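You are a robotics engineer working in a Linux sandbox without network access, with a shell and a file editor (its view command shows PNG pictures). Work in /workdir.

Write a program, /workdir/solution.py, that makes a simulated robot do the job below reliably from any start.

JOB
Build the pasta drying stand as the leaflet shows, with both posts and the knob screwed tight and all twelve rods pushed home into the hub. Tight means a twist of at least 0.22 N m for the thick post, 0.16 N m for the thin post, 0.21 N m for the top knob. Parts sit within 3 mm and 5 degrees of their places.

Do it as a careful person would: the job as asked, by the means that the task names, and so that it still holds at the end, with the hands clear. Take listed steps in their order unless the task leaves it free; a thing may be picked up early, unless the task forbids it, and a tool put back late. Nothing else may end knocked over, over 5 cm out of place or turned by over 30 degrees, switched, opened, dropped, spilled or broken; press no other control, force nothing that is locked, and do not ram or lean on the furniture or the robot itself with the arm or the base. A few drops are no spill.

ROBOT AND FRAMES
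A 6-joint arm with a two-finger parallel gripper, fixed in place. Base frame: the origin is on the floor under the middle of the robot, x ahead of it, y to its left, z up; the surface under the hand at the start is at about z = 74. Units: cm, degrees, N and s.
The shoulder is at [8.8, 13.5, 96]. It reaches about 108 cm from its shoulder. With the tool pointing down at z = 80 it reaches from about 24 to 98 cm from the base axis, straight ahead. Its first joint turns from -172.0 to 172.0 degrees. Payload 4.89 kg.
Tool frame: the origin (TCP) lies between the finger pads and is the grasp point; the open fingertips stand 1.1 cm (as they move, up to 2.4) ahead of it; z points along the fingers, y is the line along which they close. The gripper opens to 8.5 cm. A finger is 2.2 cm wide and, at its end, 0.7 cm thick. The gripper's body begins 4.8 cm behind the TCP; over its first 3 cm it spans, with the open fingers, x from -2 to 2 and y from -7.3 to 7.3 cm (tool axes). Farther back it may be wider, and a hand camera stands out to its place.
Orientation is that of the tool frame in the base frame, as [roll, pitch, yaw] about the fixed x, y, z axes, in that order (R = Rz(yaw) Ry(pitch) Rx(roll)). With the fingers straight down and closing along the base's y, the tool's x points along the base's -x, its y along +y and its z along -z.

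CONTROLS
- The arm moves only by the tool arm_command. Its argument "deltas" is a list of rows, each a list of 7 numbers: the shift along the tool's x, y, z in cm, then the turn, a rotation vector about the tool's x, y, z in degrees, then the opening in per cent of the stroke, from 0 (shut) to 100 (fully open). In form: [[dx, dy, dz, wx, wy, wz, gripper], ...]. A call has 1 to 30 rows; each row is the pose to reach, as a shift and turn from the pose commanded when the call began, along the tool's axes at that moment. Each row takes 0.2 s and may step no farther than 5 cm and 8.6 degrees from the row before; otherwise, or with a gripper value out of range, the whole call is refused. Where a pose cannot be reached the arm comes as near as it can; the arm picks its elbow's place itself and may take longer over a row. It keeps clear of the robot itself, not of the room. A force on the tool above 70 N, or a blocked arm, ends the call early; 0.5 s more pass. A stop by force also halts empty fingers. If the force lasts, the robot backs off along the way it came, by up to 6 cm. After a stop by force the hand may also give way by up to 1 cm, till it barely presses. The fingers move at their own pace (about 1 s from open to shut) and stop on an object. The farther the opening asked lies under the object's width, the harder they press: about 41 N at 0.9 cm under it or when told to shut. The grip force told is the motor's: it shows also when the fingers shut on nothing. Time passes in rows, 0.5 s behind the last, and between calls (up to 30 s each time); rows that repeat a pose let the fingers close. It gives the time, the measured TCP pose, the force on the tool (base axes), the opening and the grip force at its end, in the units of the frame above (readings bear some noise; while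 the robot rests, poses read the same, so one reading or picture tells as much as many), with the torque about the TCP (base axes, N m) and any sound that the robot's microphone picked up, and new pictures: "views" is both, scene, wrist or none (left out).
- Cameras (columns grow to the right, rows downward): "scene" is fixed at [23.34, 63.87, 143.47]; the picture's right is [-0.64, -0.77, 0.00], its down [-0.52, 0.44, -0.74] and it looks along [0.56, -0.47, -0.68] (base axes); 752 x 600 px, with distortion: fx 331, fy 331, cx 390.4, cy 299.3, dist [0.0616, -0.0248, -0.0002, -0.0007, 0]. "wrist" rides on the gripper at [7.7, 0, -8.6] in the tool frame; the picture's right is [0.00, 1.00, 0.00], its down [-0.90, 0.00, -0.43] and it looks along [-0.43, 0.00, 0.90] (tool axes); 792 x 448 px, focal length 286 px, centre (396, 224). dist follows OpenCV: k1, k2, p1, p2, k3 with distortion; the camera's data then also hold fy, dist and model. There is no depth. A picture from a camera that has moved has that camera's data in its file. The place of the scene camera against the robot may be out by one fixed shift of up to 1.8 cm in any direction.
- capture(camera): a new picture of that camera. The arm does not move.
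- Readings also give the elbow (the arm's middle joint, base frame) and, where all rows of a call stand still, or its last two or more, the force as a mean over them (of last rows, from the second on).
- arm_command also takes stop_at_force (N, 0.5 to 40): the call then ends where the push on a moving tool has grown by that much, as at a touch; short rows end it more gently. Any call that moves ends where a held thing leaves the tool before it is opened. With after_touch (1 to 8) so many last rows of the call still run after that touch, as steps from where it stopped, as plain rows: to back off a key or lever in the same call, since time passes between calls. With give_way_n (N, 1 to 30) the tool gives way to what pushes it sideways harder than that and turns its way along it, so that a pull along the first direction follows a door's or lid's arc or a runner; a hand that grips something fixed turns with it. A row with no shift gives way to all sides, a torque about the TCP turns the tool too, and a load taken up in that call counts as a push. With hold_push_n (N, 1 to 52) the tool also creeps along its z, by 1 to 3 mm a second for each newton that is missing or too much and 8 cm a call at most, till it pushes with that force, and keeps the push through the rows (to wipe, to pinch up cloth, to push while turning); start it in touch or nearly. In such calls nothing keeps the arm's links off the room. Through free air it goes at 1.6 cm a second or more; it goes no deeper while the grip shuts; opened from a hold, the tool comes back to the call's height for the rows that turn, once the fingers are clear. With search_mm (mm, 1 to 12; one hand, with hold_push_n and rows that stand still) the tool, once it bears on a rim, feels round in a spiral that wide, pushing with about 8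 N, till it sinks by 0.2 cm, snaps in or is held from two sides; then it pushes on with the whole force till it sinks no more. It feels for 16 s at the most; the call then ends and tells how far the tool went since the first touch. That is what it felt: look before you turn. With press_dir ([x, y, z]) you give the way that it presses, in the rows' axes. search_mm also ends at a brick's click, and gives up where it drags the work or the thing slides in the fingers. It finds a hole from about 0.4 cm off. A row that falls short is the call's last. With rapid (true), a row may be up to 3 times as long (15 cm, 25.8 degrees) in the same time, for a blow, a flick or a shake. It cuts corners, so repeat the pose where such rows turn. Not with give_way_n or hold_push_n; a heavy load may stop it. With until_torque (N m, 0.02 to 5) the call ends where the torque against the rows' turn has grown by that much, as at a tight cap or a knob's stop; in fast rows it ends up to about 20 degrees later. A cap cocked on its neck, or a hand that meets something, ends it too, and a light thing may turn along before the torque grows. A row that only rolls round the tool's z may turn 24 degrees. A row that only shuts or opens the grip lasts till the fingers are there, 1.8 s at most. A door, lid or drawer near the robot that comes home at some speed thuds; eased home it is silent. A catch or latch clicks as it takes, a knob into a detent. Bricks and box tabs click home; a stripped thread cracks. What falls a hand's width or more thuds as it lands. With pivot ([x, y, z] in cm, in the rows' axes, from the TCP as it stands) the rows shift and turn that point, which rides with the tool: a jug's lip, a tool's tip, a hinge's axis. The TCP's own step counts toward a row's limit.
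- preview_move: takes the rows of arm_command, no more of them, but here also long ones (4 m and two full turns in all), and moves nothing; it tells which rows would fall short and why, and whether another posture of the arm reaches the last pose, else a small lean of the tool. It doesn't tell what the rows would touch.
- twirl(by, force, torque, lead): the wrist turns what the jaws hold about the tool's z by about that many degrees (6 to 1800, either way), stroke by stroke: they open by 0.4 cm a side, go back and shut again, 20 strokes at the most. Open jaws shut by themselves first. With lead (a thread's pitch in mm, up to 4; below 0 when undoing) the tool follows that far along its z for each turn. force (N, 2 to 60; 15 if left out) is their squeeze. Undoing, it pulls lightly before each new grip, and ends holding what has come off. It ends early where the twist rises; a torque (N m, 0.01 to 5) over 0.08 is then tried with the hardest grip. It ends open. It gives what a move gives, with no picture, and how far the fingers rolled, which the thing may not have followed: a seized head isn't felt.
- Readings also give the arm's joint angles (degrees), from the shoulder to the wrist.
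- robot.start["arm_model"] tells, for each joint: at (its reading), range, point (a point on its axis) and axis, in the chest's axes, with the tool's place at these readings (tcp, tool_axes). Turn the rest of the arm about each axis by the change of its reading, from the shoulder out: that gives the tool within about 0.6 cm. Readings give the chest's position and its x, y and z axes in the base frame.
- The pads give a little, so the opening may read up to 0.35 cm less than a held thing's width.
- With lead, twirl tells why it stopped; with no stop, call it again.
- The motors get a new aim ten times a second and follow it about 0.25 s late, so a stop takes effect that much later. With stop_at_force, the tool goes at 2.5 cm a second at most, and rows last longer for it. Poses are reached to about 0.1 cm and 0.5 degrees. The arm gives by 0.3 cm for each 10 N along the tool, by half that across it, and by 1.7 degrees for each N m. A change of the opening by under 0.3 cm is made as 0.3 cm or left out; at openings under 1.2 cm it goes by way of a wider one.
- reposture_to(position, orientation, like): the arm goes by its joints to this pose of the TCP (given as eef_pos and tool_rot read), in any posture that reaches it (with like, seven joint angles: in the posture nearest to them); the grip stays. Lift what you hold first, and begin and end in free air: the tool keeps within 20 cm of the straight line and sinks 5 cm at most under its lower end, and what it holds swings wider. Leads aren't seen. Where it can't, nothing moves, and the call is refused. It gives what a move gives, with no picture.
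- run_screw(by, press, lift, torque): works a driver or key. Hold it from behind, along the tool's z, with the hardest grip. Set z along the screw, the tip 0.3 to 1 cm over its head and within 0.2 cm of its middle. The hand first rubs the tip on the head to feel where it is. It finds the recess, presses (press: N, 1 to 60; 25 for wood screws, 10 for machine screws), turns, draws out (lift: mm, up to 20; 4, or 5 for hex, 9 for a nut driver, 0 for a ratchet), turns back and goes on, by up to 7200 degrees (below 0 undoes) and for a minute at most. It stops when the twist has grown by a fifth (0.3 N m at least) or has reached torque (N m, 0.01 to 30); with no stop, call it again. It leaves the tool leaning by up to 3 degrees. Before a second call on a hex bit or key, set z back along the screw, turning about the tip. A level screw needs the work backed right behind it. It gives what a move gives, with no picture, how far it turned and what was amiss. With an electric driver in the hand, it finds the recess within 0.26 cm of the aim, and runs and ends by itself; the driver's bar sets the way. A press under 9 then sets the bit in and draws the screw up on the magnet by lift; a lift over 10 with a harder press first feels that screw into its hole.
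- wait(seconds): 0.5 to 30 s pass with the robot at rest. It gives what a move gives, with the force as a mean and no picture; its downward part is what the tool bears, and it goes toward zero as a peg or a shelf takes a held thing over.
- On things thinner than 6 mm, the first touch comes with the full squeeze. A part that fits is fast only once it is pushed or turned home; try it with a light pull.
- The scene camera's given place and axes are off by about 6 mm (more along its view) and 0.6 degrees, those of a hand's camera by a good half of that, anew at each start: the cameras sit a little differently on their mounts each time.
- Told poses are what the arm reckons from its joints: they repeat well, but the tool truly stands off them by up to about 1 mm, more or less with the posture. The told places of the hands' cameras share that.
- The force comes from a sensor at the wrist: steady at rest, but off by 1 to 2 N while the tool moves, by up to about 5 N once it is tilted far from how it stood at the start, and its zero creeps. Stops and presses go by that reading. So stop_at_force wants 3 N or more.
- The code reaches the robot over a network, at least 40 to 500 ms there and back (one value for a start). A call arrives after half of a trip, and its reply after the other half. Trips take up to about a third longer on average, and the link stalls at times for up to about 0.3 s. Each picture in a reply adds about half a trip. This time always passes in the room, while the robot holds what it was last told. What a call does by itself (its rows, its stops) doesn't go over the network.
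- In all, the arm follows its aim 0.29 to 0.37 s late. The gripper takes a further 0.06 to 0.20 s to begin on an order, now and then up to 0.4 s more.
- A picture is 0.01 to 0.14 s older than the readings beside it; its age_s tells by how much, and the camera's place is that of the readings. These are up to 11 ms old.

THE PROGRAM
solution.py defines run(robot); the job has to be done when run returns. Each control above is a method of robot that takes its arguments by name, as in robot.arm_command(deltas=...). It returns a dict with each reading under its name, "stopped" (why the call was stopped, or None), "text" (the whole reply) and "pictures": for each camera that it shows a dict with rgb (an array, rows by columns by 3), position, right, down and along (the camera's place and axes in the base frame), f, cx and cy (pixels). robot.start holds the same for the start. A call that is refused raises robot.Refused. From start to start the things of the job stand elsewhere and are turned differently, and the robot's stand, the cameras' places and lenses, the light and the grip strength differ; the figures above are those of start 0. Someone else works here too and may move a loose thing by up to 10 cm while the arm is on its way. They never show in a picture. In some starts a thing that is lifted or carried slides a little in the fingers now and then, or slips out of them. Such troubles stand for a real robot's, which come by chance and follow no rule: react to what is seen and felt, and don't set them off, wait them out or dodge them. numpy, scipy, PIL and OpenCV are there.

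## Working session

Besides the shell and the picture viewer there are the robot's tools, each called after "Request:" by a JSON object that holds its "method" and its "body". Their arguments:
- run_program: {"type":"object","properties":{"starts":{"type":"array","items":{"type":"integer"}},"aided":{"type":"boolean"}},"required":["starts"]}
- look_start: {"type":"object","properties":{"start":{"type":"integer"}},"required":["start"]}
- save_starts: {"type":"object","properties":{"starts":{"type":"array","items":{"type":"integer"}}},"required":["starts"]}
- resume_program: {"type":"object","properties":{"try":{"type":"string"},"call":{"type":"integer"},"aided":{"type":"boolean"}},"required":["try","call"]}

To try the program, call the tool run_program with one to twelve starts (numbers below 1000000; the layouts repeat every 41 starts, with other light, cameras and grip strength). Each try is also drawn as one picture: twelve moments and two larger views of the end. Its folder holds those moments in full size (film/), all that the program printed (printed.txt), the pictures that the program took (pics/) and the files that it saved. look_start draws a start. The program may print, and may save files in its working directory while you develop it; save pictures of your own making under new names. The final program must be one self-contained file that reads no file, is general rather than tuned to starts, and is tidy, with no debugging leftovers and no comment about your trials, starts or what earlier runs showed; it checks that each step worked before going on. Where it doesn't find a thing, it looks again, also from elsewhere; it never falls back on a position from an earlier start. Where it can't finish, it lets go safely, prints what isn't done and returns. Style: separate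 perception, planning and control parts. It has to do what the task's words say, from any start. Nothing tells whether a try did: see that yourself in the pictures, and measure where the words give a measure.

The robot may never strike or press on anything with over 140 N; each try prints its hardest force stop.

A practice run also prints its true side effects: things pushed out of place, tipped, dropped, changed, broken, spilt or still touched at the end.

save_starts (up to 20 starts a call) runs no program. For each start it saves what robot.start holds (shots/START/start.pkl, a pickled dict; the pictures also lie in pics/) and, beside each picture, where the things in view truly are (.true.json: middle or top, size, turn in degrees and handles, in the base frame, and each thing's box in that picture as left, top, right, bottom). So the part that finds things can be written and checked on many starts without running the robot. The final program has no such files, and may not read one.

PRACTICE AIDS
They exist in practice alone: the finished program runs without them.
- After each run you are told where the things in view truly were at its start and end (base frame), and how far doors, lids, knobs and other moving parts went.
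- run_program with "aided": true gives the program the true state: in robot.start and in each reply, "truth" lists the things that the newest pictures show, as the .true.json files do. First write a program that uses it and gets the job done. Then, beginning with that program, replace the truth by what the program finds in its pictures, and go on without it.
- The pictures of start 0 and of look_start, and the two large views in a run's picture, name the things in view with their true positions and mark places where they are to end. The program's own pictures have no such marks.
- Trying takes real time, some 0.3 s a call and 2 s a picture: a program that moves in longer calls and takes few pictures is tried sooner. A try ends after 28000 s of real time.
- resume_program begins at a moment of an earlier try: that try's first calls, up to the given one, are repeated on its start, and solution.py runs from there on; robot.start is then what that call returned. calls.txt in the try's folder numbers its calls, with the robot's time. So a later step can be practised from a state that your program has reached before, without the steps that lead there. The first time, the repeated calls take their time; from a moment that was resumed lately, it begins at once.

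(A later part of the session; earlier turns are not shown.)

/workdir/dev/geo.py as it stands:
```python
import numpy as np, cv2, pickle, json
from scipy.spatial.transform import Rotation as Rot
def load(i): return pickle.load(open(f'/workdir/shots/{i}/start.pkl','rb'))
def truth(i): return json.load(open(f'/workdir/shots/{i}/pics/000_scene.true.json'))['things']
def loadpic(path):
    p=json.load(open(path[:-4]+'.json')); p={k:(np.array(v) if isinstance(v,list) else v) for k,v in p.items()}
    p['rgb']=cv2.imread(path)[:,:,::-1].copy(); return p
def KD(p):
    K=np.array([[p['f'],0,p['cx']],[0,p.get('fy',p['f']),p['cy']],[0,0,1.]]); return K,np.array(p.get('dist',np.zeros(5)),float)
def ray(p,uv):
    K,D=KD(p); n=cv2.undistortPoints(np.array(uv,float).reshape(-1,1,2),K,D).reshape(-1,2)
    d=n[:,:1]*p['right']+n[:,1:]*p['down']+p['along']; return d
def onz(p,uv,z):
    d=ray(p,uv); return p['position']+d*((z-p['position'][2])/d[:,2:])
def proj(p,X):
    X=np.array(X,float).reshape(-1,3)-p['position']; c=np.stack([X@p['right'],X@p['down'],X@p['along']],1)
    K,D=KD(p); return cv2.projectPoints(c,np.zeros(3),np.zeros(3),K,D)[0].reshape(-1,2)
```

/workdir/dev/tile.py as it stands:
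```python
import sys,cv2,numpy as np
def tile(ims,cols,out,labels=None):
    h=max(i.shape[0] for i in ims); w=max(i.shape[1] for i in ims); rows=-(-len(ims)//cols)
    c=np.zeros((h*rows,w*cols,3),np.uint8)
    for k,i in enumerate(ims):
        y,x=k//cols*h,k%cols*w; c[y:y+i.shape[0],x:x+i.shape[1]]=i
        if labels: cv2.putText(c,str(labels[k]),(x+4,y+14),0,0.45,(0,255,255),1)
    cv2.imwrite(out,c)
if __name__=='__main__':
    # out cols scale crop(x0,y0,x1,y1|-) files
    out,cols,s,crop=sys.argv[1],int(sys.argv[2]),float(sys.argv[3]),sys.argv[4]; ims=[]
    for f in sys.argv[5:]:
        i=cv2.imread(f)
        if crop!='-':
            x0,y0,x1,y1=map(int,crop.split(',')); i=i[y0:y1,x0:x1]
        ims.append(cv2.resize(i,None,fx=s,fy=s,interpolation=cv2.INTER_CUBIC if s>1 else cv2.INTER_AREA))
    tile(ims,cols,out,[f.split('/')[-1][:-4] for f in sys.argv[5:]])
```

```bash
cd /workdir; cat src/40_control.py; sed -n 1,330p src/50_job.py
```

```text
# =============================================================================
# Control
# =============================================================================

GIVE = 0.012             # cm that the arm gives sideways for each newton
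SCATTER = np.array([0.15, 0.15, 0.15, 0.5, 0.5, 0.5])     # how closely the tool reaches a commanded pose


class Mishap(Exception):
    """A step did not go as planned; it may be tried again."""


class Arm:
    """Moves the tool through poses in the base frame and keeps the newest readings."""

    def __init__(self, robot, camera):
        self.robot, self.camera = robot, camera
        self.reply = robot.start
        self.aim = self.pose       # the commanded pose, from which rows count
        self.opening = STROKE

    @property
    def pose(self):
        turns = Rotation.from_euler("xyz", self.reply["tool_rot"], degrees=True).as_matrix()
        return Pose(np.array(self.reply["eef_pos"], float), turns)

    @property
    def width(self):
        return self.reply["grip_width"]

    @property
    def squeeze(self):
        return self.reply["grasp_force"]

    @property
    def roll(self):
        return self.reply["joint angles"][-1]

    @property
    def force(self):
        return np.array(self.reply["force"], float)

    @property
    def twist(self):
        return self.reply["torque"][2]

    @property
    def leant(self):
        """Whether a link of the arm touched something in the last move."""
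        return "leant" in self.reply["text"]

    def send(self, rows, **options):
        """Runs rows of shift and turn at the present opening. Tells whether they ran to their end."""
        deltas = [[*map(float, row), 100 * min(self.opening, STROKE) / STROKE] for row in rows]
        try:
            self.reply = self.robot.arm_command(deltas=deltas, views="none", **options)
        except self.robot.Refused as refusal:
            raise Mishap(f"a move was refused: {refusal}") from refusal
        self.aim = self.aim @ small_motion(np.array(rows[-1], float))
        if self.reply["stopped"] or norm(self.aim.p - self.pose.p) > 0.7:
            self.aim = self.pose
        return not self.reply["stopped"]

    def follow(self, poses, **options):
        for i in range(0, len(poses), 30):
            steps = [self.aim.inverse() @ pose for pose in poses[i:i + 30]]
            if not self.send([[*step.p, *turn_vector(step.R)] for step in steps], **options):
                return False
        return True

    def travel(self, corners, step=4.5):
        """Goes through free air by straight legs, and keeps the reckoned aim from drifting."""
        poses = []
        for start, goal in zip([self.aim, *corners], corners):
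            poses += between(start, goal, step) + [goal]
        if not self.follow(poses):
            raise Mishap(f"a move was stopped: {self.reply['stopped']}")
        miss = self.aim.inverse() @ self.pose
        miss = np.append(miss.p, turn_vector(miss.R))
        self.aim = self.aim @ small_motion(miss - 0.65 * np.clip(miss, -SCATTER, SCATTER))

    def feel(self, legs, force, **options):
        """Creeps through (pose, cm a row) legs. Tells whether a touch ended the move."""
        poses, start = [], self.aim
        for goal, step in legs:
            poses += between(start, goal, step, 2)
            start = goal
        return not self.follow(poses, stop_at_force=force, **options)

    def ease(self, direction, distance, step, force):
        """Creeps along a direction, giving way to what pushes from the side."""
        self.feel([(self.aim.shifted(direction * distance), step)], force, give_way_n=1)
        self.aim = self.pose

    def bear(self, direction, unloaded, force):
        """Goes on in tiny steps, for a few millimetres at most. Tells whether it came to push with the force."""
        for _ in range(8):
            if (unloaded - self.force) @ direction > force:
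                return True
            self.follow([self.aim.shifted(direction * 0.05)] * 3)
        return False

    def search(self, direction, push):
        """Feels round for a hole while pressing along a direction."""
        way = [float(c) for c in direction @ self.aim.R]
        self.send(np.zeros((3, 6)), hold_push_n=push, search_mm=5, press_dir=way)
        self.aim = self.pose

    def give_way(self, unloaded):
        """Follows the side push of a gripped thing that stands fast, till it has all but gone."""
        for _ in range(4):
            push = flat(self.force - unloaded)
            if norm(push) < 2:
                break
            self.follow([self.aim.shifted(GIVE * push)] * 2)

    def grip(self, opening):
        self.opening = max(opening, 0.0)
        self.send(np.zeros((2, 6)))

    def look(self):
        picture = self.robot.capture(camera="wrist")["pictures"]["wrist"]
        return View(picture, self.pose, self.width, self.camera)

    def roll_to(self, roll, place):
        """Rolls the empty hand about its own axis and centres it on a place."""
        by = roll - self.roll
        turns = np.linspace(0, by, int(abs(by) / 23.5) + 2)
        if not self.send([[*self.aim.local(place), 0, 0, a] for a in turns]):
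            raise Mishap(f"the hand could not turn back: {self.reply['stopped']}")

    def spin(self, degrees, torque):
        """Turns a held screw in. Tells whether it began to resist."""
        turns = np.linspace(0, degrees, int(degrees / 23) + 2)
        return not self.send([[0, 0, PITCH * a / 360, 0, 0, a] for a in turns], until_torque=torque)

    def wrench(self, degrees):
        """Turns a held screw on slowly and gives the torque with which it resists."""
        self.send([[0, 0, 0, 0, 0, a] for a in np.arange(2, degrees + 1, 2)])
        return self.twist


# =============================================================================
# Job
# =============================================================================

ATTEMPTS = 6
ROD_NUDGES = ((0, 0), (0, 0.15), (0, -0.15), (0.2, 0), (-0.2, 0))     # sideways and up


class Stuck(Exception):
    """The job cannot be finished."""


class Scene:
    """What is known of the table and the things on it."""

    def __init__(self):
        self.fixed = list(BODY)
        self.rests = []
        self.table = None
        self.loose = []
        self.foot = None
        self.built = [FOOT]
        self.tight = set()
        self.phase = None      # the azimuth of the hub's first hole
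        self.filled = set()

    def set_table(self, table):
        self.table = table
        deep, wide = np.array(TABLE_SIZE) / 2
        self.fixed.append(box(table, (deep, deep + 50), (-wide - 100, wide + 100), (-TABLE, 150)))

    def add(self, thing):
        self.loose.append(thing)
        if thing.part is ROD and all(abs(thing.at(h)[2] - TABLE - REST_HEIGHT) < 0.25 for h in (0, ROD.length)):
            cradle = upright(thing.centre, azimuth(thing.axis))
            self.rests.append(box(cradle, (-REST_RAILS[1], REST_RAILS[1]), (-2.7, 2.7), (-REST_HEIGHT, 0.1)))

    def forget(self, thing):
        self.loose = [other for other in self.loose if other is not thing]

    def take_off(self, part):
        self.built.remove(part)
        self.tight.discard(part)

    def all(self, part):
        return [thing for thing in self.loose if thing.part is part]

    def neighbours(self, thing):
        """The loose parts of the stack that lie close to a thing, the nearest first."""
        gaps = {other: norm(other.centre - thing.centre) for other in self.loose if other.part not in (thing.part, ROD)}
        return sorted((other for other in gaps if gaps[other] < 15), key=gaps.get)

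    def mounted(self, part):
        return Thing(part, flat(self.foot) + Z * level(part), Z)

    def rod_in(self, hole):
        out = heading(self.phase + hole * 360 / RODS)
        return Thing(ROD, self.mounted(HUB).at(HOLE_HEIGHT) + out * HOLE_BOTTOM, out)

    def stand(self):
        if self.foot is None:
            return []
        stack = [self.mounted(part).slid(0 if part in self.tight else part.thread) for part in self.built]
        return stack + [self.rod_in(hole) for hole in self.filled]

    def above(self, part):
        """The solids of the stand that come after a part."""
        return solids_of(self.stand()[STACK.index(part) + 1:])

    def in_rest(self, thing):
        return any(rest.distance(thing.centre) < 1 for rest in self.rests)

    def rails(self):
        return [replace(rest, bore=REST_RAILS[0]) for rest in self.rests]

    def furniture(self, thing):
        """The solids other than parts. Of a rest that a thing lies in, only the rails count."""
        return self.fixed + [rail if thing and rest.distance(thing.centre) < 1 else rest
                             for rest, rail in zip(self.rests, self.rails())]

    def solids(self, but=None):
        """All that stands in the way, but for a thing."""
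        things = [thing for thing in self.loose if thing is not but] + self.stand()
        return self.furniture(but) + obstacles_of(things)

    def solids_for(self, thing):
        """The solids, but for a thing, as they will stand when its turn comes."""
        if thing.part is ROD:
            return self.solids(thing)
        count = STACK.index(thing.part)
        things = [other for other in self.loose if other.part not in STACK[:count + 1]]
        return self.furniture(thing) + obstacles_of(things + list(map(self.mounted, STACK[:count])))

    def explains(self, rod):
        """Whether what looks like a loose rod runs along a known rod or along a rest's rail."""
        spine = rod.at(np.linspace(0, ROD.length, 9)[:, None])
        doubles = [(other.solids(), 0.4) for other in self.all(ROD)]
        doubles += [(self.rod_in(hole).solids(), 1.5) for hole in self.filled]
        doubles += [(self.rails(), 0.4)] * bool(self.rests)
        return any(np.median(np.min([solid.distance(spine) for solid in solids], axis=0)) < gap
                   for solids, gap in doubles)

    def screens(self, part):
        """The things that can hide a part."""
        return self.fixed + self.above(DISH) + solids_of(t for t in self.loose if t.part not in (part, ROD))

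    def area(self, near=None, reach=80.0, rests=True, overhang=1.0):
        """Points on the table top, all over it or near a place, with or without those under the rod rests."""
        points = grid(self.table.p if near is None else near, reach, 0.5)
        points = points[np.all(abs(self.table.local(points)[:, :2]) < np.array(TABLE_SIZE) / 2 + overhang, axis=1)]
        for rest in [] if rests else self.rests:
            points = points[rest.distance(points) > 0.1]
        return points

    def floors(self, near):
        """The heights over the table at which a part may have come to rest, anywhere or near a place."""
        heights = [0, REST_HEIGHT - ROD.radius]
        if near is not None and norm(flat(near - self.foot)) < 30:
            heights += [level(THICK) - TABLE, FOOT.seat + DISH.length]
            heights += [level(HUB) + HUB.length - TABLE] * (HUB in self.built)
            heights += [level(HUB) + HOLE_HEIGHT + ROD.radius - TABLE] * bool(self.filled)
        return heights

    def roomy_spots(self, but):
        return roomy_spots(self.area()[::7], self.table, self.solids(but))

    def missing(self):
        """What is left to do, in words."""
        steps = [f"{part.name} not on" for part in STACK if part not in self.built]
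        steps += [f"{part.name} not tight" for part in self.built if part.twist and part not in self.tight]
        return steps + [f"{RODS - len(self.filled)} rods not home"] * (len(self.filled) < RODS)


@dataclass
class Load:
    """A part in the hand, in the tool frame, as it was taken up and as it is now."""
    grasp: Grasp
    taken: Thing
    seemed: Thing        # how the camera alone placed it then
    agreement: float     # how well the picture bore it out then
    now: Thing


class Builder:
    def __init__(self, robot):
        self.camera = Camera()
        self.arm = Arm(robot, self.camera)
        self.scene = Scene()
        self.load = None
        self.hole = None     # the hole that is being filled
        self.failed = []     # tool poses at which a grasp has failed

    def target(self, part):
        return self.scene.rod_in(self.hole) if part is ROD else self.scene.mounted(part)

    # ---- getting about ------------------------------------------------------

    def go(self, goal, opening=None):
        """Takes the hand, and what it holds, to a pose by a free way. The fingers narrow first and widen last."""
        arm, scene = self.arm, self.scene
        held = self.load and self.load.now
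        top = [box(scene.table, (-100, 100), (-100, 100), (-10, 0))] if scene.table else []
        corners = route(arm.aim, goal, arm.width, scene.solids() + top, held)
        if corners is None:
            raise Mishap("there is no free way")
        arm.opening = min(arm.opening, opening or STROKE)
        arm.travel(corners, 3.5 if held else 4.5)
        if norm(arm.pose.p - goal.p) > 1.5:
            raise Mishap("the arm fell short")
        if opening and opening > arm.opening:
            arm.grip(opening)

    def draw_back(self):
        """Takes the open fingers straight off whatever is between them."""
        out = way_out(self.arm.aim, self.arm.width, self.scene.solids())
        if out:
            self.arm.travel([out], 2)

    def past_load(self, view):
        """The same picture, but known to be partly hidden by the held part."""
        view = copy(view)
        view.hand = view.hand + (self.load.now.moved(view.tool).solids() if self.load else [])
        return view

    def look_from(self, poses, most):
        """Pictures from some of the poses, skipping those that can't be reached."""
        views = []
        for pose in poses:
            try:
                self.go(pose, None if self.load else STROKE)
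            except Mishap:
                if self.load:
                    self.check_grip()
                continue
            views.append(self.past_load(self.arm.look()))
            if len(views) == most:
                break
        return views

    def look_over(self, place, sides, radius):
        """Pictures from high up, at some angles to either side of a place's bearing."""
        return self.look_from([overview(azimuth(place - BASE_AXIS) + side, radius) for side in sides], len(sides))

    def look_at(self, target, distance, most, leans=(0, 15, 30), apart=70):
        """Pictures of a place from different sides."""
        poses = []
        for pose in viewpoints(target, distance, leans, self.scene.solids(), STROKE, self.load and self.load.now):
            if all(angle(flat(pose.R[:, 0]), flat(other.R[:, 0])) > apart for other in poses):
                poses.append(pose)
        return self.look_from(poses, most)

    def look_closely(self, target, distance, most, **options):
        views = self.look_at(target, distance, most, **options) or self.look_at(target, distance + 12, most)
        if not views:
            raise Mishap("no viewpoint can be reached")
        return views

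    # ---- finding things -----------------------------------------------------

    def survey(self):
        """Finds the table, the leaflet, the foot and the loose parts."""
        arm, scene = self.arm, self.scene
        start = arm.aim.p
        arm.travel([Pose(flat(start) + Z * max(start[2], TABLE + 40), arm.aim.R)])
        views = self.look_over(start, (0,), 55)
        self.camera.tint = views[0].table[1:]
        views += self.look_over(start, (25, -30), 55)
        middle = find_table(views, start).p
        views += self.look_over(middle, (-32, -5, 25), 44)
        scene.set_table(find_table(views, middle))
        views += self.look_over(scene.table.p, (-37, -14, 11, 33), 78)
        leaflet = find_leaflet(views, scene.area()[::4])
        if leaflet is None:
            views += self.look_over(scene.table.p, (40, 20, 0, -20, -40), 42)
            leaflet = find_leaflet(views, scene.area()[::2])
        if leaflet is None:
            raise Stuck("the leaflet was not found")
        scene.fixed += leaflet_solids(leaflet)
        views += self.locate_foot(views)
        for part in (ROD, *STACK[1:]):
            floors = scene.floors(None) if part is ROD else [0]
            for thing in find_parts(views, part, scene.area(rests=False), scene.screens(part), part.count, floors):
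                scene.add(thing)
        for part in (*STACK[1:], ROD):
            while len(scene.all(part)) < part.count:
                self.seek(part)

    def locate_foot(self, views):
        """Measures the foot, and the camera's mount by it, from close by. Gives those pictures."""
        scene = self.scene
        for _ in range(3):
            for foot in candidates(views, FOOT, scene.area()[::3], solids=scene.fixed, most=2):
                close = self.look_closely(foot.at(FOOT.length), 30, 3)
                for some in (close, close + views):
                    foot, = calibrate(self.camera, some, [foot], scene.fixed)
                if fit(close, foot, ON_TABLE, scene.fixed, reach=0.4)[1] > 0.5:
                    scene.foot = foot.base
                    return close
                self.camera.error = np.zeros(6)
            views = self.look_over(scene.table.p, (35, 10, -15, -40), 62)
        raise Stuck("the marble foot was not found")

    def seek(self, part, near=None):
        """Looks for a part that isn't where it was, first near a place, then all over the table."""
        scene = self.scene
        rounds = [(lambda: self.look_at(flat(near) + Z * TABLE, 38, 3), near, 25)] * (near is not None)
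        rounds += [(lambda: self.look_over(scene.table.p, (50, 20, -10, -40), 50), None, 80),
                   (lambda: self.look_over(scene.table.p, (-37, -14, 11, 33), 78), None, 80),
                   (lambda: self.look_at(scene.foot, 32, 4, leans=(35, 20)), scene.foot, 30)]
        views, most = [], RODS + 2 if part is ROD else 1
        for look, middle, reach in rounds:
            views += look()
            if not views:
                continue
            area = scene.area(middle, reach, overhang=part.length / 2 + 1)
            for thing in find_parts(views, part, area, scene.screens(part), most, scene.floors(middle), fallen=True):
                if not (part is ROD and scene.explains(thing)):
                    scene.add(thing)
                    return thing
        raise Stuck(f"the {part.name} was not found")

    def stand_in_place(self, view):
        """Whether a picture agrees with where the stand is taken to be."""
        scene = self.scene
        base = scene.mounted(DISH if DISH in scene.built else FOOT)
        screens = scene.fixed + scene.above(base.part)
        if len(find_edges(view, base, 0.1, screens).points) < 25:
            return True
        seen, support = fit([view], base, ON_TABLE, screens)
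        return support > 0.35 and seen.apart(base) < 0.6

    def locate_stand(self):
        """Finds the stand again, in case it was moved."""
        scene = self.scene
        base = scene.mounted(DISH if DISH in scene.built else FOOT)
        views = self.look_closely(base.centre, 42, 3)
        seen, support = fit(views, base, ON_TABLE, scene.fixed + scene.above(base.part))
        if support < 0.4 or seen.apart(base) > 0.6:
            guesses = candidates(views, base.part, scene.area(base.base, 15), base.base[2] - TABLE, most=3)
            seen, support = max((fit(views, guess, ON_TABLE) for guess in guesses or [base]), key=lambda f: f[1])
        if support < 0.4:
            raise Mishap("the stand is out of sight")
        if seen.apart(base) > 0.3:
            scene.foot = flat(seen.base) + Z * TABLE

    def measure_holes(self):
        scene = self.scene
        views = self.look_closely(scene.mounted(HUB).centre, 22, 2, leans=(30, 40), apart=30)
        hub, support = fit(views, scene.mounted(HUB), ON_TABLE, scene.above(HUB), reach=0.5)
        scene.phase = hole_phase(views, hub, scene.above(HUB))
        if scene.phase is None or support < 0.4:
            self.locate_stand()
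            raise Mishap("the hub's holes cannot be made out")
        scene.foot = flat(hub.base) + Z * TABLE

    def inspect(self, place):
        """Looks for a part at its place in the stand. Gives it as it is seen, or None."""
        views = self.look_closely(place.centre, 18 + 1.5 * place.part.radius, 2, leans=(25, 35, 10), apart=30)
        seen, support = fit_mounted(views, place, self.scene.screens(ROD) if place.part is ROD else ())
        return seen if support > 0.45 else None

    def resight(self, thing, view):
        """Measures a loose thing anew. Gives None, and forgets it, if it has gone."""
        scene = self.scene
        seen, support = fit_loose(view, thing, scene.screens(thing.part))
        scene.forget(thing)
        if support < 0.55:
            return None
        if seen.lying and seen.part.stud:
            seen = right_way_round([view], seen)
```

```bash
cd /workdir; sed -n 331,760p src/50_job.py
```

```text
        scene.loose.append(seen)
        return seen

    # ---- taking and holding -------------------------------------------------

    def plan(self, thing, place=None):
        """A grasp with which a thing can be set into the stand or, if one is given, at a place on the table."""
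        scene, target = self.scene, place or self.target(thing.part)
        return plan_transfer(thing, target, LIFT if place else lead_of(target), scene.solids(thing), self.failed)

    def take(self, thing, place=None):
        """Grips a thing in such a way that it can be set at its place."""
        arm, scene, part = self.arm, self.scene, thing.part
        for _ in range(ATTEMPTS):
            grasp = self.plan(thing, place)
            if grasp is None:
                raise Mishap(f"the {part.name} is out of reach")
            self.go(backed_off(grasp.pose, STANDOFF), grasp.opening)
            seen = self.resight(thing, arm.look())
            if seen and seen.apart(thing) < 0.8:
                break
            thing = seen or self.seek(part, thing.centre)
        else:
            raise Mishap(f"the {part.name} does not stay put")
        grasp = grasp.carried_to(seen if seen.axis @ grasp.thing.axis > 0 else seen.reversed())
        arm.travel([backed_off(grasp.pose, STANDOFF - 2)])
        arm.feel([(backed_off(grasp.pose, 1), 0.5), (grasp.pose, 0.25)], 5)
        there, support = fit_loose(arm.look(), grasp.thing, scene.screens(part))
        scene.forget(seen)
        blocked = arm.leant or norm(arm.pose.p - grasp.pose.p) > 0.4
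        if blocked or support < 0.4 or there.apart(grasp.thing) > 0.6:
            self.failed += [grasp.pose] * bool(blocked)
            arm.travel([backed_off(grasp.pose, STANDOFF)])
            self.seek(part, thing.centre)
            raise Mishap(f"the {part.name} is not between the fingers")
        arm.grip(0)
        if thing.overturned:
            arm.travel([arm.aim.shifted(LIFT)], 1)
        view = arm.look()
        if part is DISH or thing.overturned:
            taken = seemed = fit_held(view, grasp.held)
        else:
            taken = fit([view], there, ON_TABLE, scene.screens(part), reach=0.4)[0].moved(view.tool.inverse())
            seemed = fit_held(view, taken)
        self.load = Load(grasp, taken, seemed, held_agreement(view, taken), taken)
        self.failed += [grasp.pose] * (not self.holds())
        self.check_grip()

    def pick(self, thing, place=None):
        self.take(thing, place)
        self.arm.travel([self.arm.aim.shifted(LIFT)], 1.5)

    def holds(self):
        return -0.45 < self.arm.width - self.load.grasp.width < 0.4 and self.arm.width > 0.2

    def check_grip(self):
        if not self.holds():
            raise Mishap(f"the {self.load.now.part.name} is not in the hand")

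    def check_load(self, view):
        """Measures how the held part has slid in the fingers. Gives how far since the last look."""
        load, last = self.load, self.load.now
        self.check_grip()
        if held_agreement(view, last) > load.agreement - 0.15:
            return 0.0
        seems = refit_held(view, load.seemed)
        if seems is None:
            raise Mishap(f"the {last.part.name} cannot be made out in the hand")
        load.now = Thing(seems.part, load.taken.base + seems.base - load.seemed.base,
                         unit(load.taken.axis + seems.axis - load.seemed.axis))
        return load.now.apart(last)

    def bringing(self, target):
        """The tool pose, turned as little as may be, that has the held part at a target."""
        held, turns = self.load.now, self.arm.aim.R
        R = swing(turns @ held.axis, target.axis) @ turns
        return Pose(target.base - R @ held.base, R)

    def placing(self, target, lead):
        """The best tool pose that has the held part at a target; or None."""
        load = self.load
        plan = plan_placing(load.grasp, load.now, target, lead, self.scene.solids(target))
        return plan and plan[1]

    def hover(self, target, lead):
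        """Brings the held part to a step before a target. Gives the tool pose at the target."""
        self.check_grip()
        pose = self.placing(target, lead)
        if pose is None:
            raise Mishap(f"the {target.part.name} cannot reach its place as it is held")
        self.go(pose.shifted(lead))
        return pose

    def present(self):
        """Brings the held part just before its place in the stand and gives the picture from there."""
        part, located = self.load.now.part, False
        for _ in range(ATTEMPTS):
            self.hover(self.target(part), lead_of(self.target(part)))
            view = self.arm.look()
            if self.check_load(view) > 0.6:
                continue
            if located or self.stand_in_place(self.past_load(view)):
                return view
            self.locate_stand()
            located = True
        raise Mishap(f"the {part.name} keeps sliding in the fingers")

    def release(self, back=LET_GO):
        arm = self.arm
        arm.grip(self.load.grasp.opening)
        self.load = None
        arm.travel([backed_off(arm.aim, back)], 2)

    def set_down(self, place):
        """Lowers the held part at a place till it touches, and leaves it there."""
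        pose = self.hover(place, LIFT)
        self.arm.feel([(pose.shifted(Z * 1.0), 0.4), (pose.shifted(-Z * 0.5), 0.15)], 4)
        self.check_grip()
        self.scene.loose.append(place)
        self.release(STANDOFF)

    def put_back(self):
        """Sets the held part down where it was taken from, or else at a roomy place."""
        thing = self.load.grasp.thing
        for place in (thing, *laid_at(thing, self.scene.roomy_spots(thing))):
            if self.placing(place, LIFT):
                return self.set_down(place)
        raise Stuck(f"the {thing.part.name} cannot be set down")

    def shift(self, thing, limit=np.inf):
        """Moves a thing to a roomy place, if that is easy enough. Tells whether it did."""
        scene, part = self.scene, thing.part
        place = plan_shift(thing, self.target(part), scene.roomy_spots(thing), scene.solids(thing),
                           scene.solids_for(thing), limit)
        if place:
            self.pick(thing, place)
            self.set_down(place)
        return bool(place)

    def make_handy(self, part):
        """Moves a part, or those that are in its way, if it would be hard to mount from where it lies."""
        scene, target = self.scene, self.scene.mounted(part)
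        for _ in range(ATTEMPTS):
            thing = (scene.all(part) or [self.seek(part)])[0]
            direct = plan_transfer(thing, target, lead_of(target), scene.solids_for(thing))
            if direct and direct.cost > (36 if thing.lying else 15) and part is not DISH:
                self.shift(thing, direct.cost - 5)
            if direct or self.shift(thing):
                return
            if not any(map(self.shift, scene.neighbours(thing))):
                break
        raise Stuck(f"the {part.name} is out of reach")

    # ---- the stack ----------------------------------------------------------

    def mount(self, part):
        """Sets a part on the stand, screws it tight if it has a thread, and checks how it sits."""
        scene = self.scene
        if part not in scene.built:
            self.put_on(part)
        if part.twist and part not in scene.tight:
            self.screw(part)
        seen = self.inspect(scene.mounted(part))
        if seen is None:
            scene.take_off(part)
            raise Mishap(f"the {part.name} is not on the stand")
        if seen.base[2] > level(part) + 0.35:
            scene.tight.discard(part)
            raise Mishap(f"the {part.name} sits too high")

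    def put_on(self, part):
        """Takes a part and lowers it over the stud on top of the stand."""
        arm, scene = self.arm, self.scene
        self.make_handy(part)
        self.pick(scene.all(part)[0])
        self.present()
        seated, stud = self.bringing(scene.mounted(part)), stud_end(part) - level(part)

        def height():
            self.check_grip()
            return arm.pose.p[2] - seated.p[2]

        arm.travel([seated.shifted(Z * (stud + HOVER - 0.5))], 1)
        arm.feel([(seated.shifted(Z * (stud - 0.5)), 0.2)], 4)
        for bound in (height() > stud - 0.4, True, True, True):
            if bound:
                arm.search(-Z, 6)
            if height() > stud - 0.4:
                break
            down = Pose(flat(arm.aim.p) + Z * (seated.p[2] + part.thread), seated.R)
            legs = [(down.shifted(Z * 0.5), 0.4)] * int(height() > part.thread + 0.7)
            arm.feel(legs + [(down.shifted(-Z * 0.7), 0.15)], 4)
            if height() < part.thread + 0.35:
                scene.built.append(part)
                self.release()
                return
        arm.travel([arm.aim.shifted(Z * (stud + HOVER - height()))], 1)
        raise Mishap(f"the {part.name} did not go over the stud")

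    def screw(self, part):
        """Runs a threaded part down stroke by stroke and tightens it."""
        arm, scene, width = self.arm, self.scene, 2 * part.radius
        place = scene.mounted(part).at(part.length + {THICK: 0.2, THIN: 2.1, KNOB: -0.6}[part])
        lowest, pinch = place[2] - 0.6, 0.35
        start = Pose(place, rolled(place, -Z, np.array(-160.0)))
        before = way_out(start, width + 1.4, scene.solids())
        if before is None:
            raise Stuck(f"the {part.name} cannot be reached from above")
        self.go(before, width + 1.4)
        arm.feel([(start, 0.5)], 5)
        for _ in range(14):
            unloaded = arm.force
            arm.grip(width - pinch)
            if arm.squeeze < 12:
                pinch += 0.3
                arm.grip(width - pinch)
            if arm.squeeze < 12 or abs(arm.width - width) > 0.5:
                scene.take_off(part)
                raise Mishap(f"the {part.name} is not on its stud")
            arm.give_way(unloaded)
            place = arm.aim.p
            resists = arm.spin(160 - arm.roll, 0.6 * part.twist)
            if not resists:
                arm.give_way(unloaded)
                place = flat(arm.aim.p) + Z * max(arm.aim.p[2], lowest)
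            arm.grip(width + 1.0)
            if resists:
                arm.roll_to(-70, place)
                twist = self.tighten(part)
                if twist > 1.1 * part.twist:
                    print(f"The {part.name} is tight at {twist:.2f} N m.")
                    scene.tight.add(part)
                    self.draw_back()
                    return
            arm.roll_to(-160, place)
        raise Stuck(f"the {part.name} does not get tight")

    def tighten(self, part):
        """Turns on with a harder and harder grip, whose slip limits the twist. Gives the twist reached."""
        arm, width = self.arm, 2 * part.radius
        unloaded, zero = arm.force, arm.twist
        for squeeze in (0.6, 0.85, 1.3, 1.3):
            arm.grip(width - squeeze)
            twists = []
            for _ in range(4):
                arm.give_way(unloaded)
                twists.append(arm.wrench(6) - zero)
            twist = np.mean(sorted(twists)[-2:])
            if not 0.3 < twist / part.twist < 1.35:
                break
        arm.grip(width + 1.4)
        return twist

    # ---- the rods -----------------------------------------------------------

    def fill(self, count):
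        """Sets rods in till so many are home."""
        while len(self.scene.filled) < count:
            self.pick(self.choose_rod())
            self.insert_rod()

    def choose_rod(self):
        """Gives the rod nearest the stand and chooses a hole next in the row for it.

        Holes at the limit of reach come first, and those whose rods would hang over loose ones last.
        """
        scene = self.scene
        rods = sorted(scene.all(ROD) or [self.seek(ROD)], key=lambda rod: norm(rod.centre - scene.foot))
        holes = {(hole + side) % RODS for hole in scene.filled for side in (1, -1)} - scene.filled or range(RODS)

        def rank(hole):
            end = flat(scene.rod_in(hole).at(ROD.length))
            crowding = sum(np.exp(-norm(end - flat(rod.centre)) / 5) for rod in rods)
            return crowding - 0.1 * max(norm(end - BASE_AXIS) - 95, 0)

        for last_resort, rod in product((False, True), rods):
            for self.hole in sorted(holes, key=rank):
                if self.plan(rod):
                    return rod
            if (last_resort or not scene.in_rest(rod)) and self.shift(rod):
                return scene.loose[-1]
        raise Stuck("no rod can be brought to the next hole")

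    def line_up(self):
        """Brings the held rod before its hole. Gives the tool pose at which it will be home."""
        for _ in range(3):
            view, target = self.present(), self.target(ROD)
            left = np.cross(Z, target.axis)
            aside = hole_offset(view, target.at(HOLE_DEPTH), target.axis)
            if aside is None:
                return self.bringing(target)
            if abs(aside) < 0.4:
                tip = fit_held(view, self.load.now, IN_PINCH).base - self.load.now.base
                return self.bringing(target).shifted(left * (aside - left @ view.tool.R @ tip))
            self.scene.phase += np.degrees(aside / HUB.radius)
        raise Mishap("the hole is not where it should be")

    def insert_rod(self):
        arm, home, out = self.arm, self.line_up(), self.target(ROD).axis
        for sideways, up in ROD_NUDGES:
            line = home.shifted(np.cross(Z, out) * sideways + Z * up)
            arm.travel([line.shifted(out * (HOLE_DEPTH + 0.3))], 1)
            unloaded = arm.force
            arm.ease(-out, 1.4, 0.05, 6)
            if self.push_home(home, out, unloaded):
                self.scene.filled.add(self.hole)
                self.release()
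                return
            back = arm.aim.R @ self.load.now.axis * (HOLE_DEPTH + 0.6 - (arm.pose.p - home.p) @ out)
            arm.feel([(arm.aim.shifted(back), 0.15)], 10)
        arm.travel([home.shifted(out * (HOLE_DEPTH + HOVER))], 1)
        raise Mishap("the rod did not go into its hole")

    def push_home(self, home, out, unloaded):
        """Pushes on a held rod whose end is in its hole. Tells whether it bears on the bottom."""
        arm = self.arm

        def short():
            self.check_grip()
            return (arm.pose.p - home.p) @ out

        for _ in range(3):
            if not -1.2 < short() < HOLE_DEPTH - 0.5:
                break
            arm.ease(-out, max(short(), 0) + 0.4, 0.06, 4)
            if short() < 0.5 and arm.bear(-out, unloaded, 3) and short() < 0.35:
                return True
        return False

    def check_rods(self):
        """Looks at the rods from above, pushes home any that stands out and replaces any that has gone."""
        scene = self.scene
        for _ in range(4):
            self.fill(RODS)
            views, proud = self.look_closely(scene.mounted(HUB).centre, 30, 3), {}
            for hole in range(RODS):
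                place = scene.rod_in(hole)
                rod, support = fit_mounted(views, place, solids_of(scene.stand()[:len(STACK)]))
                if support < 0.45:
                    scene.filled.remove(hole)
                elif (rod.at(ROD.length) - place.at(ROD.length)) @ place.axis > 0.18:
                    proud[hole] = rod
            if len(scene.filled) == RODS and not proud:
                return
            for self.hole, rod in proud.items():
                self.press_in(rod)
        raise Stuck("a rod does not stay home")

    def press_in(self, rod):
        """Grips a rod that stands out of its hole and pushes it home."""
        scene, place = self.scene, self.target(ROD)
        scene.filled.remove(self.hole)
        scene.loose.append(rod)
        try:
            self.take(rod)
            self.push_home(self.bringing(place), place.axis, self.arm.force)
        finally:
            scene.loose = [thing for thing in scene.loose if thing.apart(rod) > 3]
            scene.filled.add(self.hole)
            self.let_go()

    # ---- the whole ----------------------------------------------------------

    def persist(self, step, *arguments):
        """Runs a step, and again after a mishap."""
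        for attempt in range(ATTEMPTS):
            try:
                if attempt:
                    self.recover()
                return step(*arguments)
            except Mishap as mishap:
                print(f"Trying again: {mishap}.")
        raise Stuck("a step failed again and again")

    def let_go(self):
        """Opens the fingers, unless they are open, and draws them back."""
        arm, load, self.load = self.arm, self.load, None
        if load or arm.opening < arm.width - 0.1:
            arm.grip(max(arm.width + 1.4, load.grasp.opening if load else 0))
        self.draw_back()

    def recover(self):
        """Frees the hand: puts back what it holds, or finds the part that it has lost."""
        scene, load, where = self.scene, self.load, self.arm.pose.p
        if load and self.holds():
            self.put_back()
            return
        self.let_go()
        if load:
            part = load.now.part
            if norm(where - self.target(part).centre) > 14 or not self.inspect(self.target(part)):
                self.seek(part, where)
            elif part is ROD:
                scene.filled.add(self.hole)
            else:
                scene.built.append(part)

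    def build(self):
        self.survey()
        self.persist(self.mount, DISH)
        for part in STACK[2:]:
            self.persist(self.make_handy, part)
        for part in STACK[2:]:
            self.persist(self.mount, part)
        self.persist(self.measure_holes)
        for count in range(1, RODS + 1):
            self.persist(self.fill, count)
        self.persist(self.check_rods)

    def withdraw(self):
        """Lets go of whatever is held, on the table if it can, and clears the work."""
        arm = self.arm
        try:
            if self.load and self.holds():
                self.put_back()
            self.let_go()
            self.go(overview(azimuth(arm.aim.p - BASE_AXIS), 48), STROKE)
        except (Mishap, Stuck) as trouble:
            print(f"The hand could not be cleared: {trouble}.")


def run(robot):
    builder = Builder(robot)
    try:
        builder.build()
    except Exception as trouble:     # whatever ends the work, the hand has to let go safely
        print(f"Not finished ({trouble}). Left to do: {', '.join(builder.scene.missing()) or 'the last check'}.")
    builder.withdraw()
```

```bash
cd /workdir; ls runs/044_start26; cat runs/044_start26/printed.txt | head -30; cat runs/044_start26/log.txt | cut -c1-220
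```

```text
calls.txt
film
film.png
log.txt
pics
printed.txt
scene.pkl
solution.py
views.pkl
Not finished ('NoneType' object has no attribute 'shifted'). Left to do: flour dish not on, thick post not on, thin post not on, rod hub not on, brass collar not on, top knob not on, 12 rods not home.
>> survey
 c1 t2 survey/travel 4 [22.02,-41.61,114.03] e [0.01,0.02,0.03] er [0.,0.,0.] q7 -86 F [-0.6,0.,-0.1] Tz 0.0 w 8.51 0.0  
 c2 t5 go/travel 11 [25.73,-51.33,116.] e [-0.01,0.,-0.] er [0.,0.1,-0.1] q7 -14 F [0.2,0.2,0.] Tz -0.01 w 8.51 0.2  
 look 0
 c3 t8 go/travel 7 [45.63,-38.23,116.] e [0.04,-0.05,0.] er [0.3,-0.,-0.2] q7 -14 F [-0.4,-0.2,0.5] Tz -0.01 w 8.51 0.1  
 look 1
 c4 t12 go/travel 10 [10.74,-54.73,115.9] e [-0.05,0.06,-0.1] er [-0.2,0.,-0.1] q7 -14 F [-0.3,0.,-0.2] Tz 0.02 w 8.51 0.0  
 look 2
 c5 t17 go/travel 8 [31.86,-35.6,115.99] e [0.05,0.03,-0.01] er [0.,-0.1,0.1] q7 -18 F [-0.8,-0.4,-0.3] Tz -0.01 w 8.51 0.0  
 look 3
 c6 t20 go/travel 6 [45.2,-20.05,115.99] e [0.02,-0.02,-0.01] er [-0.1,0.2,0.] q7 -18 F [-0.8,-0.4,0.] Tz 0.01 w 8.51 0.1  
 look 4
 c7 t23 go/travel 7 [50.01,2.22,116.07] e [0.07,-0.02,0.07] er [-0.1,-0.1,0.1] q7 -18 F [-0.6,-0.6,-0.3] Tz 0.0 w 8.51 0.0  
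 look 5
 c8 t29 go/travel 17 [46.05,-67.,115.99] e [-0.03,-0.08,-0.01] er [-0.2,0.2,0.1] q7 -10 F [-0.3,0.2,-0.3] Tz 0.0 w 8.51 0.1  
 look 6
 c9 t33 go/travel 8 [69.03,-45.93,115.98] e [-0.01,0.01,-0.02] er [0.3,0.2,0.2] q7 -10 F [-0.5,0.,-0.4] Tz 0.0 w 8.51 0.1  
 look 7
 c10 t37 go/travel 9 [82.48,-14.94,116.] e [-0.07,0.05,0.] er [0.1,0.2,-0.1] q7 -10 F [-0.2,0.,-0.2] Tz -0.01 w 8.51 0.2  
 look 8
 c11 t40 go/travel 8 [82.57,14.78,115.93] e [-0.02,0.01,-0.07] er [0.2,-0.1,0.2] q7 -10 F [-0.9,-0.2,-0.4] Tz -0.03 w 8.51 0.1  
 look 9
 c12 t48 go/travel 13 [68.27,-29.26,95.98] e [0.13,-0.07,-0.12] er [-0.3,-0.1,-0.2] q7 -12 F [0.3,0.4,-0.2] Tz 0.0 w 8.51 0.0  
 look 10
 c13 t52 go/travel 12 [68.62,-30.78,96.02] e [0.05,0.03,-0.08] er [-0.2,0.,-0.1] q7 -92 F [-0.5,-0.4,0.] Tz 0.0 w 8.51 0.1  
 look 11
 c14 t59 go/travel 23 [69.67,-28.52,96.06] e [0.02,-0.03,-0.04] er [-0.2,-0.2,0.1] q7 70 F [-0.2,-0.5,-0.2] Tz 0.01 w 8.51 0.1  
 look 12
  fit locate_foot marble foot [69.06,-29.84,75.1] d [0.,0.,0.] ang 0.0 sup 0.86
cal [-0.02,-0.23,0.26,-0.17,0.17,0.2] foot [69.05,-29.84,74.] cpu 23
    flour dish [99.98,-8.69,75.22] [-0.,-0.,1.]
    thick post [51.34,-56.86,75.77] [0.4,-0.92,-0.]
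    thin post [52.42,-47.3,78.25] [-0.,0.,1.]
    rod hub [71.33,-57.93,75.2] [-0.,-0.,1.]
    brass collar [61.46,-13.32,74.5] [-0.,0.,1.]
    top knob [103.54,14.11,75.7] [-0.,-0.,1.]
    rods 12
>> put_on flour dish
>> take flour dish 
 c15 t81 go/travel 10 [93.34,-15.25,85.96] e [0.01,0.09,0.02] er [0.,-0.1,-0.2] q7 24 F [-0.6,0.3,0.3] Tz -0.05 w 2.21 0.1  
 look 13
  fit fit_loose flour dish [100.,-8.72,75.23] d [0.02,-0.03,0.02] ang 0.1 sup 0.80
  loose resight flour dish [100.,-8.72,75.23] d [0.02,-0.03,0.02] ang 0.1 sup 0.80 agr 0.79
 c16 t84 take/travel 2 [93.7,-15.05,83.99] e [0.05,0.01,-0.01] er [-0.,-0.1,-0.1] q7 24 F [-1.1,0.1,0.6] Tz -0.05 w 2.21 0.0  
 c17 t88 take/feel 17 [94.69,-13.98,77.15] e [-0.04,0.01,-0.02] er [-0.,-0.,-0.1] q7 25 F [-0.4,0.1,0.5] Tz -0.02 w 2.21 0.1  
 look 14
  fit fit_loose flour dish [99.94,-8.76,75.28] d [-0.06,-0.04,0.04] ang 0.1 sup 1.00
  loose take flour dish [99.94,-8.76,75.28] d [-0.06,-0.04,0.04] ang 0.1 sup 1.00 agr 1.00
 c18 t91 take/grip 2 [94.69,-13.98,77.17] e [-0.04,0.01,0.] er [0.2,-0.,-0.1] q7 25 F [-0.5,0.1,0.5] Tz -0.03 w 0.38 36.7  
 look 15
  fit fit_held flour dish [99.81,-8.77,75.67] d [-0.13,-0.06,0.46] ang 0.6 sup 0.88
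 c19 t94 pick/travel 3 [94.71,-13.99,80.18] e [-0.02,-0.,0.01] er [0.2,-0.1,-0.1] q7 25 F [-0.4,0.1,-1.1] Tz -0.06 w 0.38 36.4  
>> withdraw
>> put_back
 c20 t96 go/travel 2 [95.29,-14.32,79.78] e [-0.06,0.04,0.03] er [0.,0.,0.] q7 20 F [-0.4,0.2,-0.7] Tz -0.03 w 0.38 36.8  
 c21 t99 set_down/feel 16 [95.43,-14.39,77.18] e [0.,0.,0.] er [0.,0.,0.] q7 20 F [0.2,0.,0.6] Tz -0.02 w 0.38 36.3 stopped in row 13: the force on the tool changed 
 c22 t101 release/grip 2 [95.33,-14.33,77.18] e [-0.1,0.06,0.] er [0.,0.,0.] q7 20 F [-0.2,0.4,-0.1] Tz -0.01 w 2.21 0.1  
 c23 t103 release/travel 6 [94.16,-15.88,85.93] e [-0.07,0.01,-0.04] er [0.,0.,0.] q7 18 F [-0.9,0.9,-0.1] Tz -0.06 w 2.21 0.1  
 c24 t105 draw_back/travel 4 [93.54,-16.72,90.84] e [-0.,-0.,-0.] er [0.,0.,0.] q7 18 F [-0.7,0.,0.1] Tz -0.03 w 2.21 0.1  
 c25 t109 go/travel 12 [53.17,-9.03,116.06] e [0.02,-0.03,0.06] er [-0.2,0.2,0.2] q7 -16 F [-0.3,-0.1,-0.5] Tz 0.01 w 2.21 0.0  
 c26 t111 go/grip 2 [53.2,-9.04,116.07] e [0.04,-0.03,0.05] er [-0.1,0.1,0.1] q7 -16 F [-0.3,-0.2,-0.4] Tz 0.0 w 8.51 0.0  
cpu 25.56944118
```

```bash
cd /workdir; cat dev/run.py dev/lib.py dev/summ.py; ls runs/044_start26/pics | head -40; grep -h "fit fit_held flour dish" runs/04[0-4]*/log.txt | awk '{print $5,$7,$9,$11}' | head -80
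```

```text
from lib import *
class Run:
    def __init__(s,d):
        s.d=d if d.startswith('/') else '/workdir/'+d; s.sc=pickle.load(open(s.d+'/scene.pkl','rb')); s.V=pickle.load(open(s.d+'/views.pkl','rb'))
        s.files=sorted(glob.glob(s.d+'/pics/*_wrist.png'),key=lambda f:int(os.path.basename(f).split('_')[0]))[1:]
        s.cam=Camera(); s.cam.error=s.sc['error']; s.cam.tint=s.sc['tint']
    def view(s,i):
        t,cp,cR,tp,tR,w=s.V[i]; p=loadpic(s.files[i]); v=View(p,Pose(tp,tR),w,s.cam); v.rgb=p['rgb']; return v
    def scene(s):
        sc=Scene(); sc.table=Pose(*s.sc['table']); sc.fixed=[Solid(Pose(p,R),h,r) for p,R,h,r in s.sc['fixed']]; sc.foot=s.sc['foot']
        if not sc.fixed[1].round: sc.fixed.insert(1,BODY[1])
        P={p.name:p for p in (*STACK,ROD)}
        for n,b,a in s.sc['loose']: sc.add(Thing(P[n],b,a))
        return sc
import glob,json,pickle,sys,time,os
sys.path.insert(0,'/workdir/dev')
for _f in sorted(glob.glob('/workdir/src/[0-9]*.py')): exec(compile(open(_f).read(),_f,'exec'))
from geo import loadpic
from tile import tile
np.set_printoptions(precision=2,suppress=True,linewidth=160)
_a=unit(np.array([-0.4323,0,0.9018])); CAMT=Pose(np.array([7.7,0,-8.6]),np.stack([Y,np.cross(_a,Y),_a],1))
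def mkview(f,cam,w=8.5):
    p=loadpic(f); told=Pose(p['position'],np.column_stack([p[k] for k in('right','down','along')]))
    v=View(p,told@CAMT.inverse(),w,cam); v.rgb=p['rgb']; return v
def draw(v,things,solids=(),box_=None,s=1,reach=0.15):
    im=cv2.resize(v.rgb[...,::-1],None,fx=s,fy=s,interpolation=cv2.INTER_CUBIC)
    for t in things:
        e=find_edges(v,t,reach,solids); near=(abs(e.offsets)<np.maximum(1.2,0.09*norm(e.slopes,axis=1)))&(e.weights>0.25)
        for u,k in zip(v.project(e.points),near):
            x,y=((u+.5)*s).astype(int); im[y:y+1+(s>1),x:x+1+(s>1)]=(0,255,0) if k else (255,0,255)
    if box_ is not None:
        x0,y0,x1,y1=[int(c*s) for c in box_]; im=im[max(y0,0):y1,max(x0,0):x1]
    return im
def crop(v,t,half=100,s=2,things=None,solids=()):
    c=np.clip(v.project(t.centre),half,v.size-half); return draw(v,things or [t],solids,(*(c-half),*(c+half)),s)
import sys,re,numpy as np
for d in sys.argv[1:]:
    L=open(d+'/log.txt').read().split('\n'); P={}; n=0; fails=0; sh=[]
    for l in L:
        if l.startswith('  push az'):
            w=l.split(); n+=1; fails+=w[7]=='False'; P[int(w[2])]=(int(w[4]),int(w[6]))
            if w[7]=='True': sh.append(eval(w[8])[0])
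    E=[l.split() for l in L if l.startswith('  rodend')][-12:]
    ex=[float(w[4]) for w in E]; odd=[]
    for w in E:
        k=min(P,key=lambda a:abs((a-int(w[2])+180)%360-180)); b,f=P[k]
        if abs(b)>3 or f<0 or abs(float(w[6]))>0.9: odd.append('b%d%s:y%s'%(b,'F'*(f<0),w[6]))
    tw=[]; 
    for i,l in enumerate(L):
        if l.startswith('>> tighten'): tw.append([])
        if 'tighten/wrench' in l: tw[-1].append(float(re.search(r'Tz (\S+)',l).group(1)))
    t=[l for l in L if l.startswith(' c')][-1].split()[1]
    sl=[float(l.split()[-1]) for l in L if l.startswith('  load')]
    print(d.split('/')[-1],t,'push %d/%d'%(n-fails,n),'short %.2f..%.2f'%(min(sh),max(sh)) if sh else '','ex %.2f..%.2f'%(min(ex),max(ex)) if ex else '','minsup %s'%min(w[10] for w in E) if E else '',*odd,'tw',*['%.2f'%sorted(x[-4:])[-2] for x in tw if x],'slid',*['%.1f'%s for s in sl if s>.3])
    for l in L:
        if l.startswith('!!') and l.split()[1] in('put_on','screw','shift','press_in','insert_rod','check_rods','seek','survey','measure_holes') or l.startswith('>> seek') or l.startswith('>> shift') or l.startswith('>> press') or 'Traceback' in l or 'out of reach' in l or 'leant' in l or ('stopped' in l and 'travel' in l): print('     ',l[:60] if not l.startswith(' c') else l[:45]+' '+l[l.find(' w ')+12:][:80])
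000_scene.json
000_scene.png
000_wrist.json
000_wrist.png
004_wrist.json
004_wrist.png
006_wrist.json
006_wrist.png
009_wrist.json
009_wrist.png
011_wrist.json
011_wrist.png
014_wrist.json
014_wrist.png
016_wrist.json
016_wrist.png
019_wrist.json
019_wrist.png
021_wrist.json
021_wrist.png
024_wrist.json
024_wrist.png
026_wrist.json
026_wrist.png
029_wrist.json
029_wrist.png
031_wrist.json
031_wrist.png
034_wrist.json
034_wrist.png
037_wrist.json
037_wrist.png
041_wrist.json
041_wrist.png
043_wrist.json
043_wrist.png
[104.88,-23.66,75.4] [-0.08,-0.,0.16] 1.5 0.96
[95.49,-18.36,75.3] [0.13,-0.22,0.19] 1.8 0.97
[95.62,-19.39,75.32] [0.01,0.02,0.11] 1.4 1.00
[93.,-18.76,75.4] [-0.09,0.,0.13] 1.6 0.98
[102.06,-21.9,75.33] [-0.08,0.03,0.12] 1.4 0.96
[104.64,-20.65,75.32] [-0.17,0.2,0.15] 1.4 0.95
[98.96,-15.26,75.34] [0.05,-0.13,0.09] 1.5 0.96
[94.44,-16.81,75.31] [0.12,0.01,0.09] 1.3 0.99
[68.92,-24.58,80.5] [-0.05,-0.05,-0.28] 2.0 0.98
[67.76,-25.16,78.18] [0.69,-0.68,-1.05] 5.4 0.35
[90.86,-20.37,75.39] [-0.12,0.1,0.17] 1.5 0.98
[93.22,-14.79,75.32] [-0.09,0.08,0.09] 1.3 0.99
[89.15,-17.67,75.34] [-0.04,0.15,0.13] 1.3 0.98
[99.6,-8.95,75.42] [-0.18,-0.03,0.18] 1.9 0.99
[94.12,-21.84,75.35] [-0.19,-0.03,0.22] 1.4 0.97
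[102.1,-22.03,75.49] [-0.12,-0.03,0.3] 0.6 0.90
[99.16,-15.31,75.43] [0.14,-0.19,0.25] 0.5 0.91
[90.75,-20.32,75.49] [-0.22,0.12,0.29] 0.4 0.93
[93.15,-14.64,75.38] [-0.1,0.09,0.2] 0.6 0.97
[88.14,-26.12,75.53] [-0.26,0.18,0.28] 0.5 0.91
[93.25,-19.75,75.54] [-0.18,0.,0.32] 0.6 0.92
[102.73,-10.28,75.37] [-0.27,0.22,0.18] 0.5 0.96
[95.64,-19.22,75.42] [0.,0.09,0.21] 0.6 0.91
[52.87,-30.25,80.74] [-0.02,0.04,-0.02] 0.4 0.92
[52.96,-30.35,80.54] [0.02,0.1,0.41] 2.0 0.16
[102.25,-0.73,75.51] [0.01,-0.13,0.27] 0.7 0.93
[91.26,-10.56,75.42] [-0.01,0.06,0.14] 0.3 0.90
[97.5,-16.06,75.46] [-0.37,0.23,0.33] 0.4 0.93
[110.01,-13.,76.41] [-0.11,-0.16,0.35] 0.5 0.86
[87.96,-28.11,75.52] [-0.04,0.08,0.25] 0.6 0.92
[102.23,-8.13,75.5] [-0.01,-0.07,0.29] 0.4 0.95
[62.58,-16.05,80.77] [0.02,0.05,-0.06] 0.4 0.95
[62.58,-15.08,79.06] [0.13,-0.11,-0.38] 2.5 0.37
[95.12,-23.51,75.47] [0.,-0.1,0.29] 0.5 0.91
[100.26,-34.37,75.43] [-0.15,0.37,0.18] 0.4 0.96
[74.91,-38.03,75.49] [-0.11,-0.03,0.28] 0.4 0.91
[99.06,-15.07,75.44] [0.03,-0.08,0.26] 0.6 0.94
[99.28,-14.92,75.47] [0.06,-0.11,0.32] 0.7 0.94
[101.1,-10.79,75.44] [-0.11,-0.01,0.2] 0.5 0.94
[68.2,-33.93,80.69] [-0.01,0.05,-0.05] 0.4 0.94
[68.05,-33.03,79.2] [0.21,-0.15,-0.48] 3.7 0.30
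[84.67,-6.72,75.5] [-0.12,-0.02,0.28] 0.5 0.95
[85.06,-6.35,75.43] [0.15,0.03,0.2] 0.6 0.89
[102.24,-22.06,75.42] [-0.01,-0.05,0.18] 0.8 0.75
[99.2,-15.3,75.43] [0.16,-0.18,0.19] 0.4 0.92
[93.25,-14.64,75.43] [-0.1,0.1,0.22] 0.5 0.96
[64.96,-20.81,79.74] [-0.09,0.11,0.39] 0.5 0.90
[88.15,-26.25,75.5] [-0.22,0.13,0.25] 0.5 0.86
[99.09,-13.5,75.45] [-0.08,-0.02,0.24] 0.7 0.93
[102.72,-10.26,75.31] [-0.27,0.25,0.06] 0.4 0.97
[79.52,-16.63,78.32] [0.07,-0.09,0.3] 0.4 0.89
[91.49,-8.56,75.44] [-0.08,-0.01,0.21] 0.5 0.95
[74.9,-25.07,77.54] [0.33,-0.02,0.21] 0.8 0.76
[102.15,-22.12,75.49] [-0.1,-0.06,0.29] 0.6 0.89
[78.73,-29.21,76.85] [-0.04,0.06,0.25] 0.6 0.97
[93.8,-14.48,75.48] [0.09,0.07,0.25] 0.5 0.95
[76.37,-21.24,77.58] [0.24,-0.02,0.16] 0.5 0.94
[79.23,-16.09,75.54] [-0.14,0.03,0.3] 0.5 0.77
[58.99,-15.3,76.92] [0.02,0.1,0.3] 0.5 0.86
[99.81,-8.77,75.67] [-0.13,-0.06,0.46] 0.6 0.88
[99.08,-21.15,75.46] [-0.03,-0.1,0.24] 0.5 0.95
[109.24,-15.52,75.44] [-0.05,0.02,0.23] 0.5 0.93
[109.45,-15.66,76.27] [-0.09,-0.1,0.21] 1.0 0.91
[89.49,-12.54,75.49] [-0.35,0.13,0.31] 0.4 0.93
```

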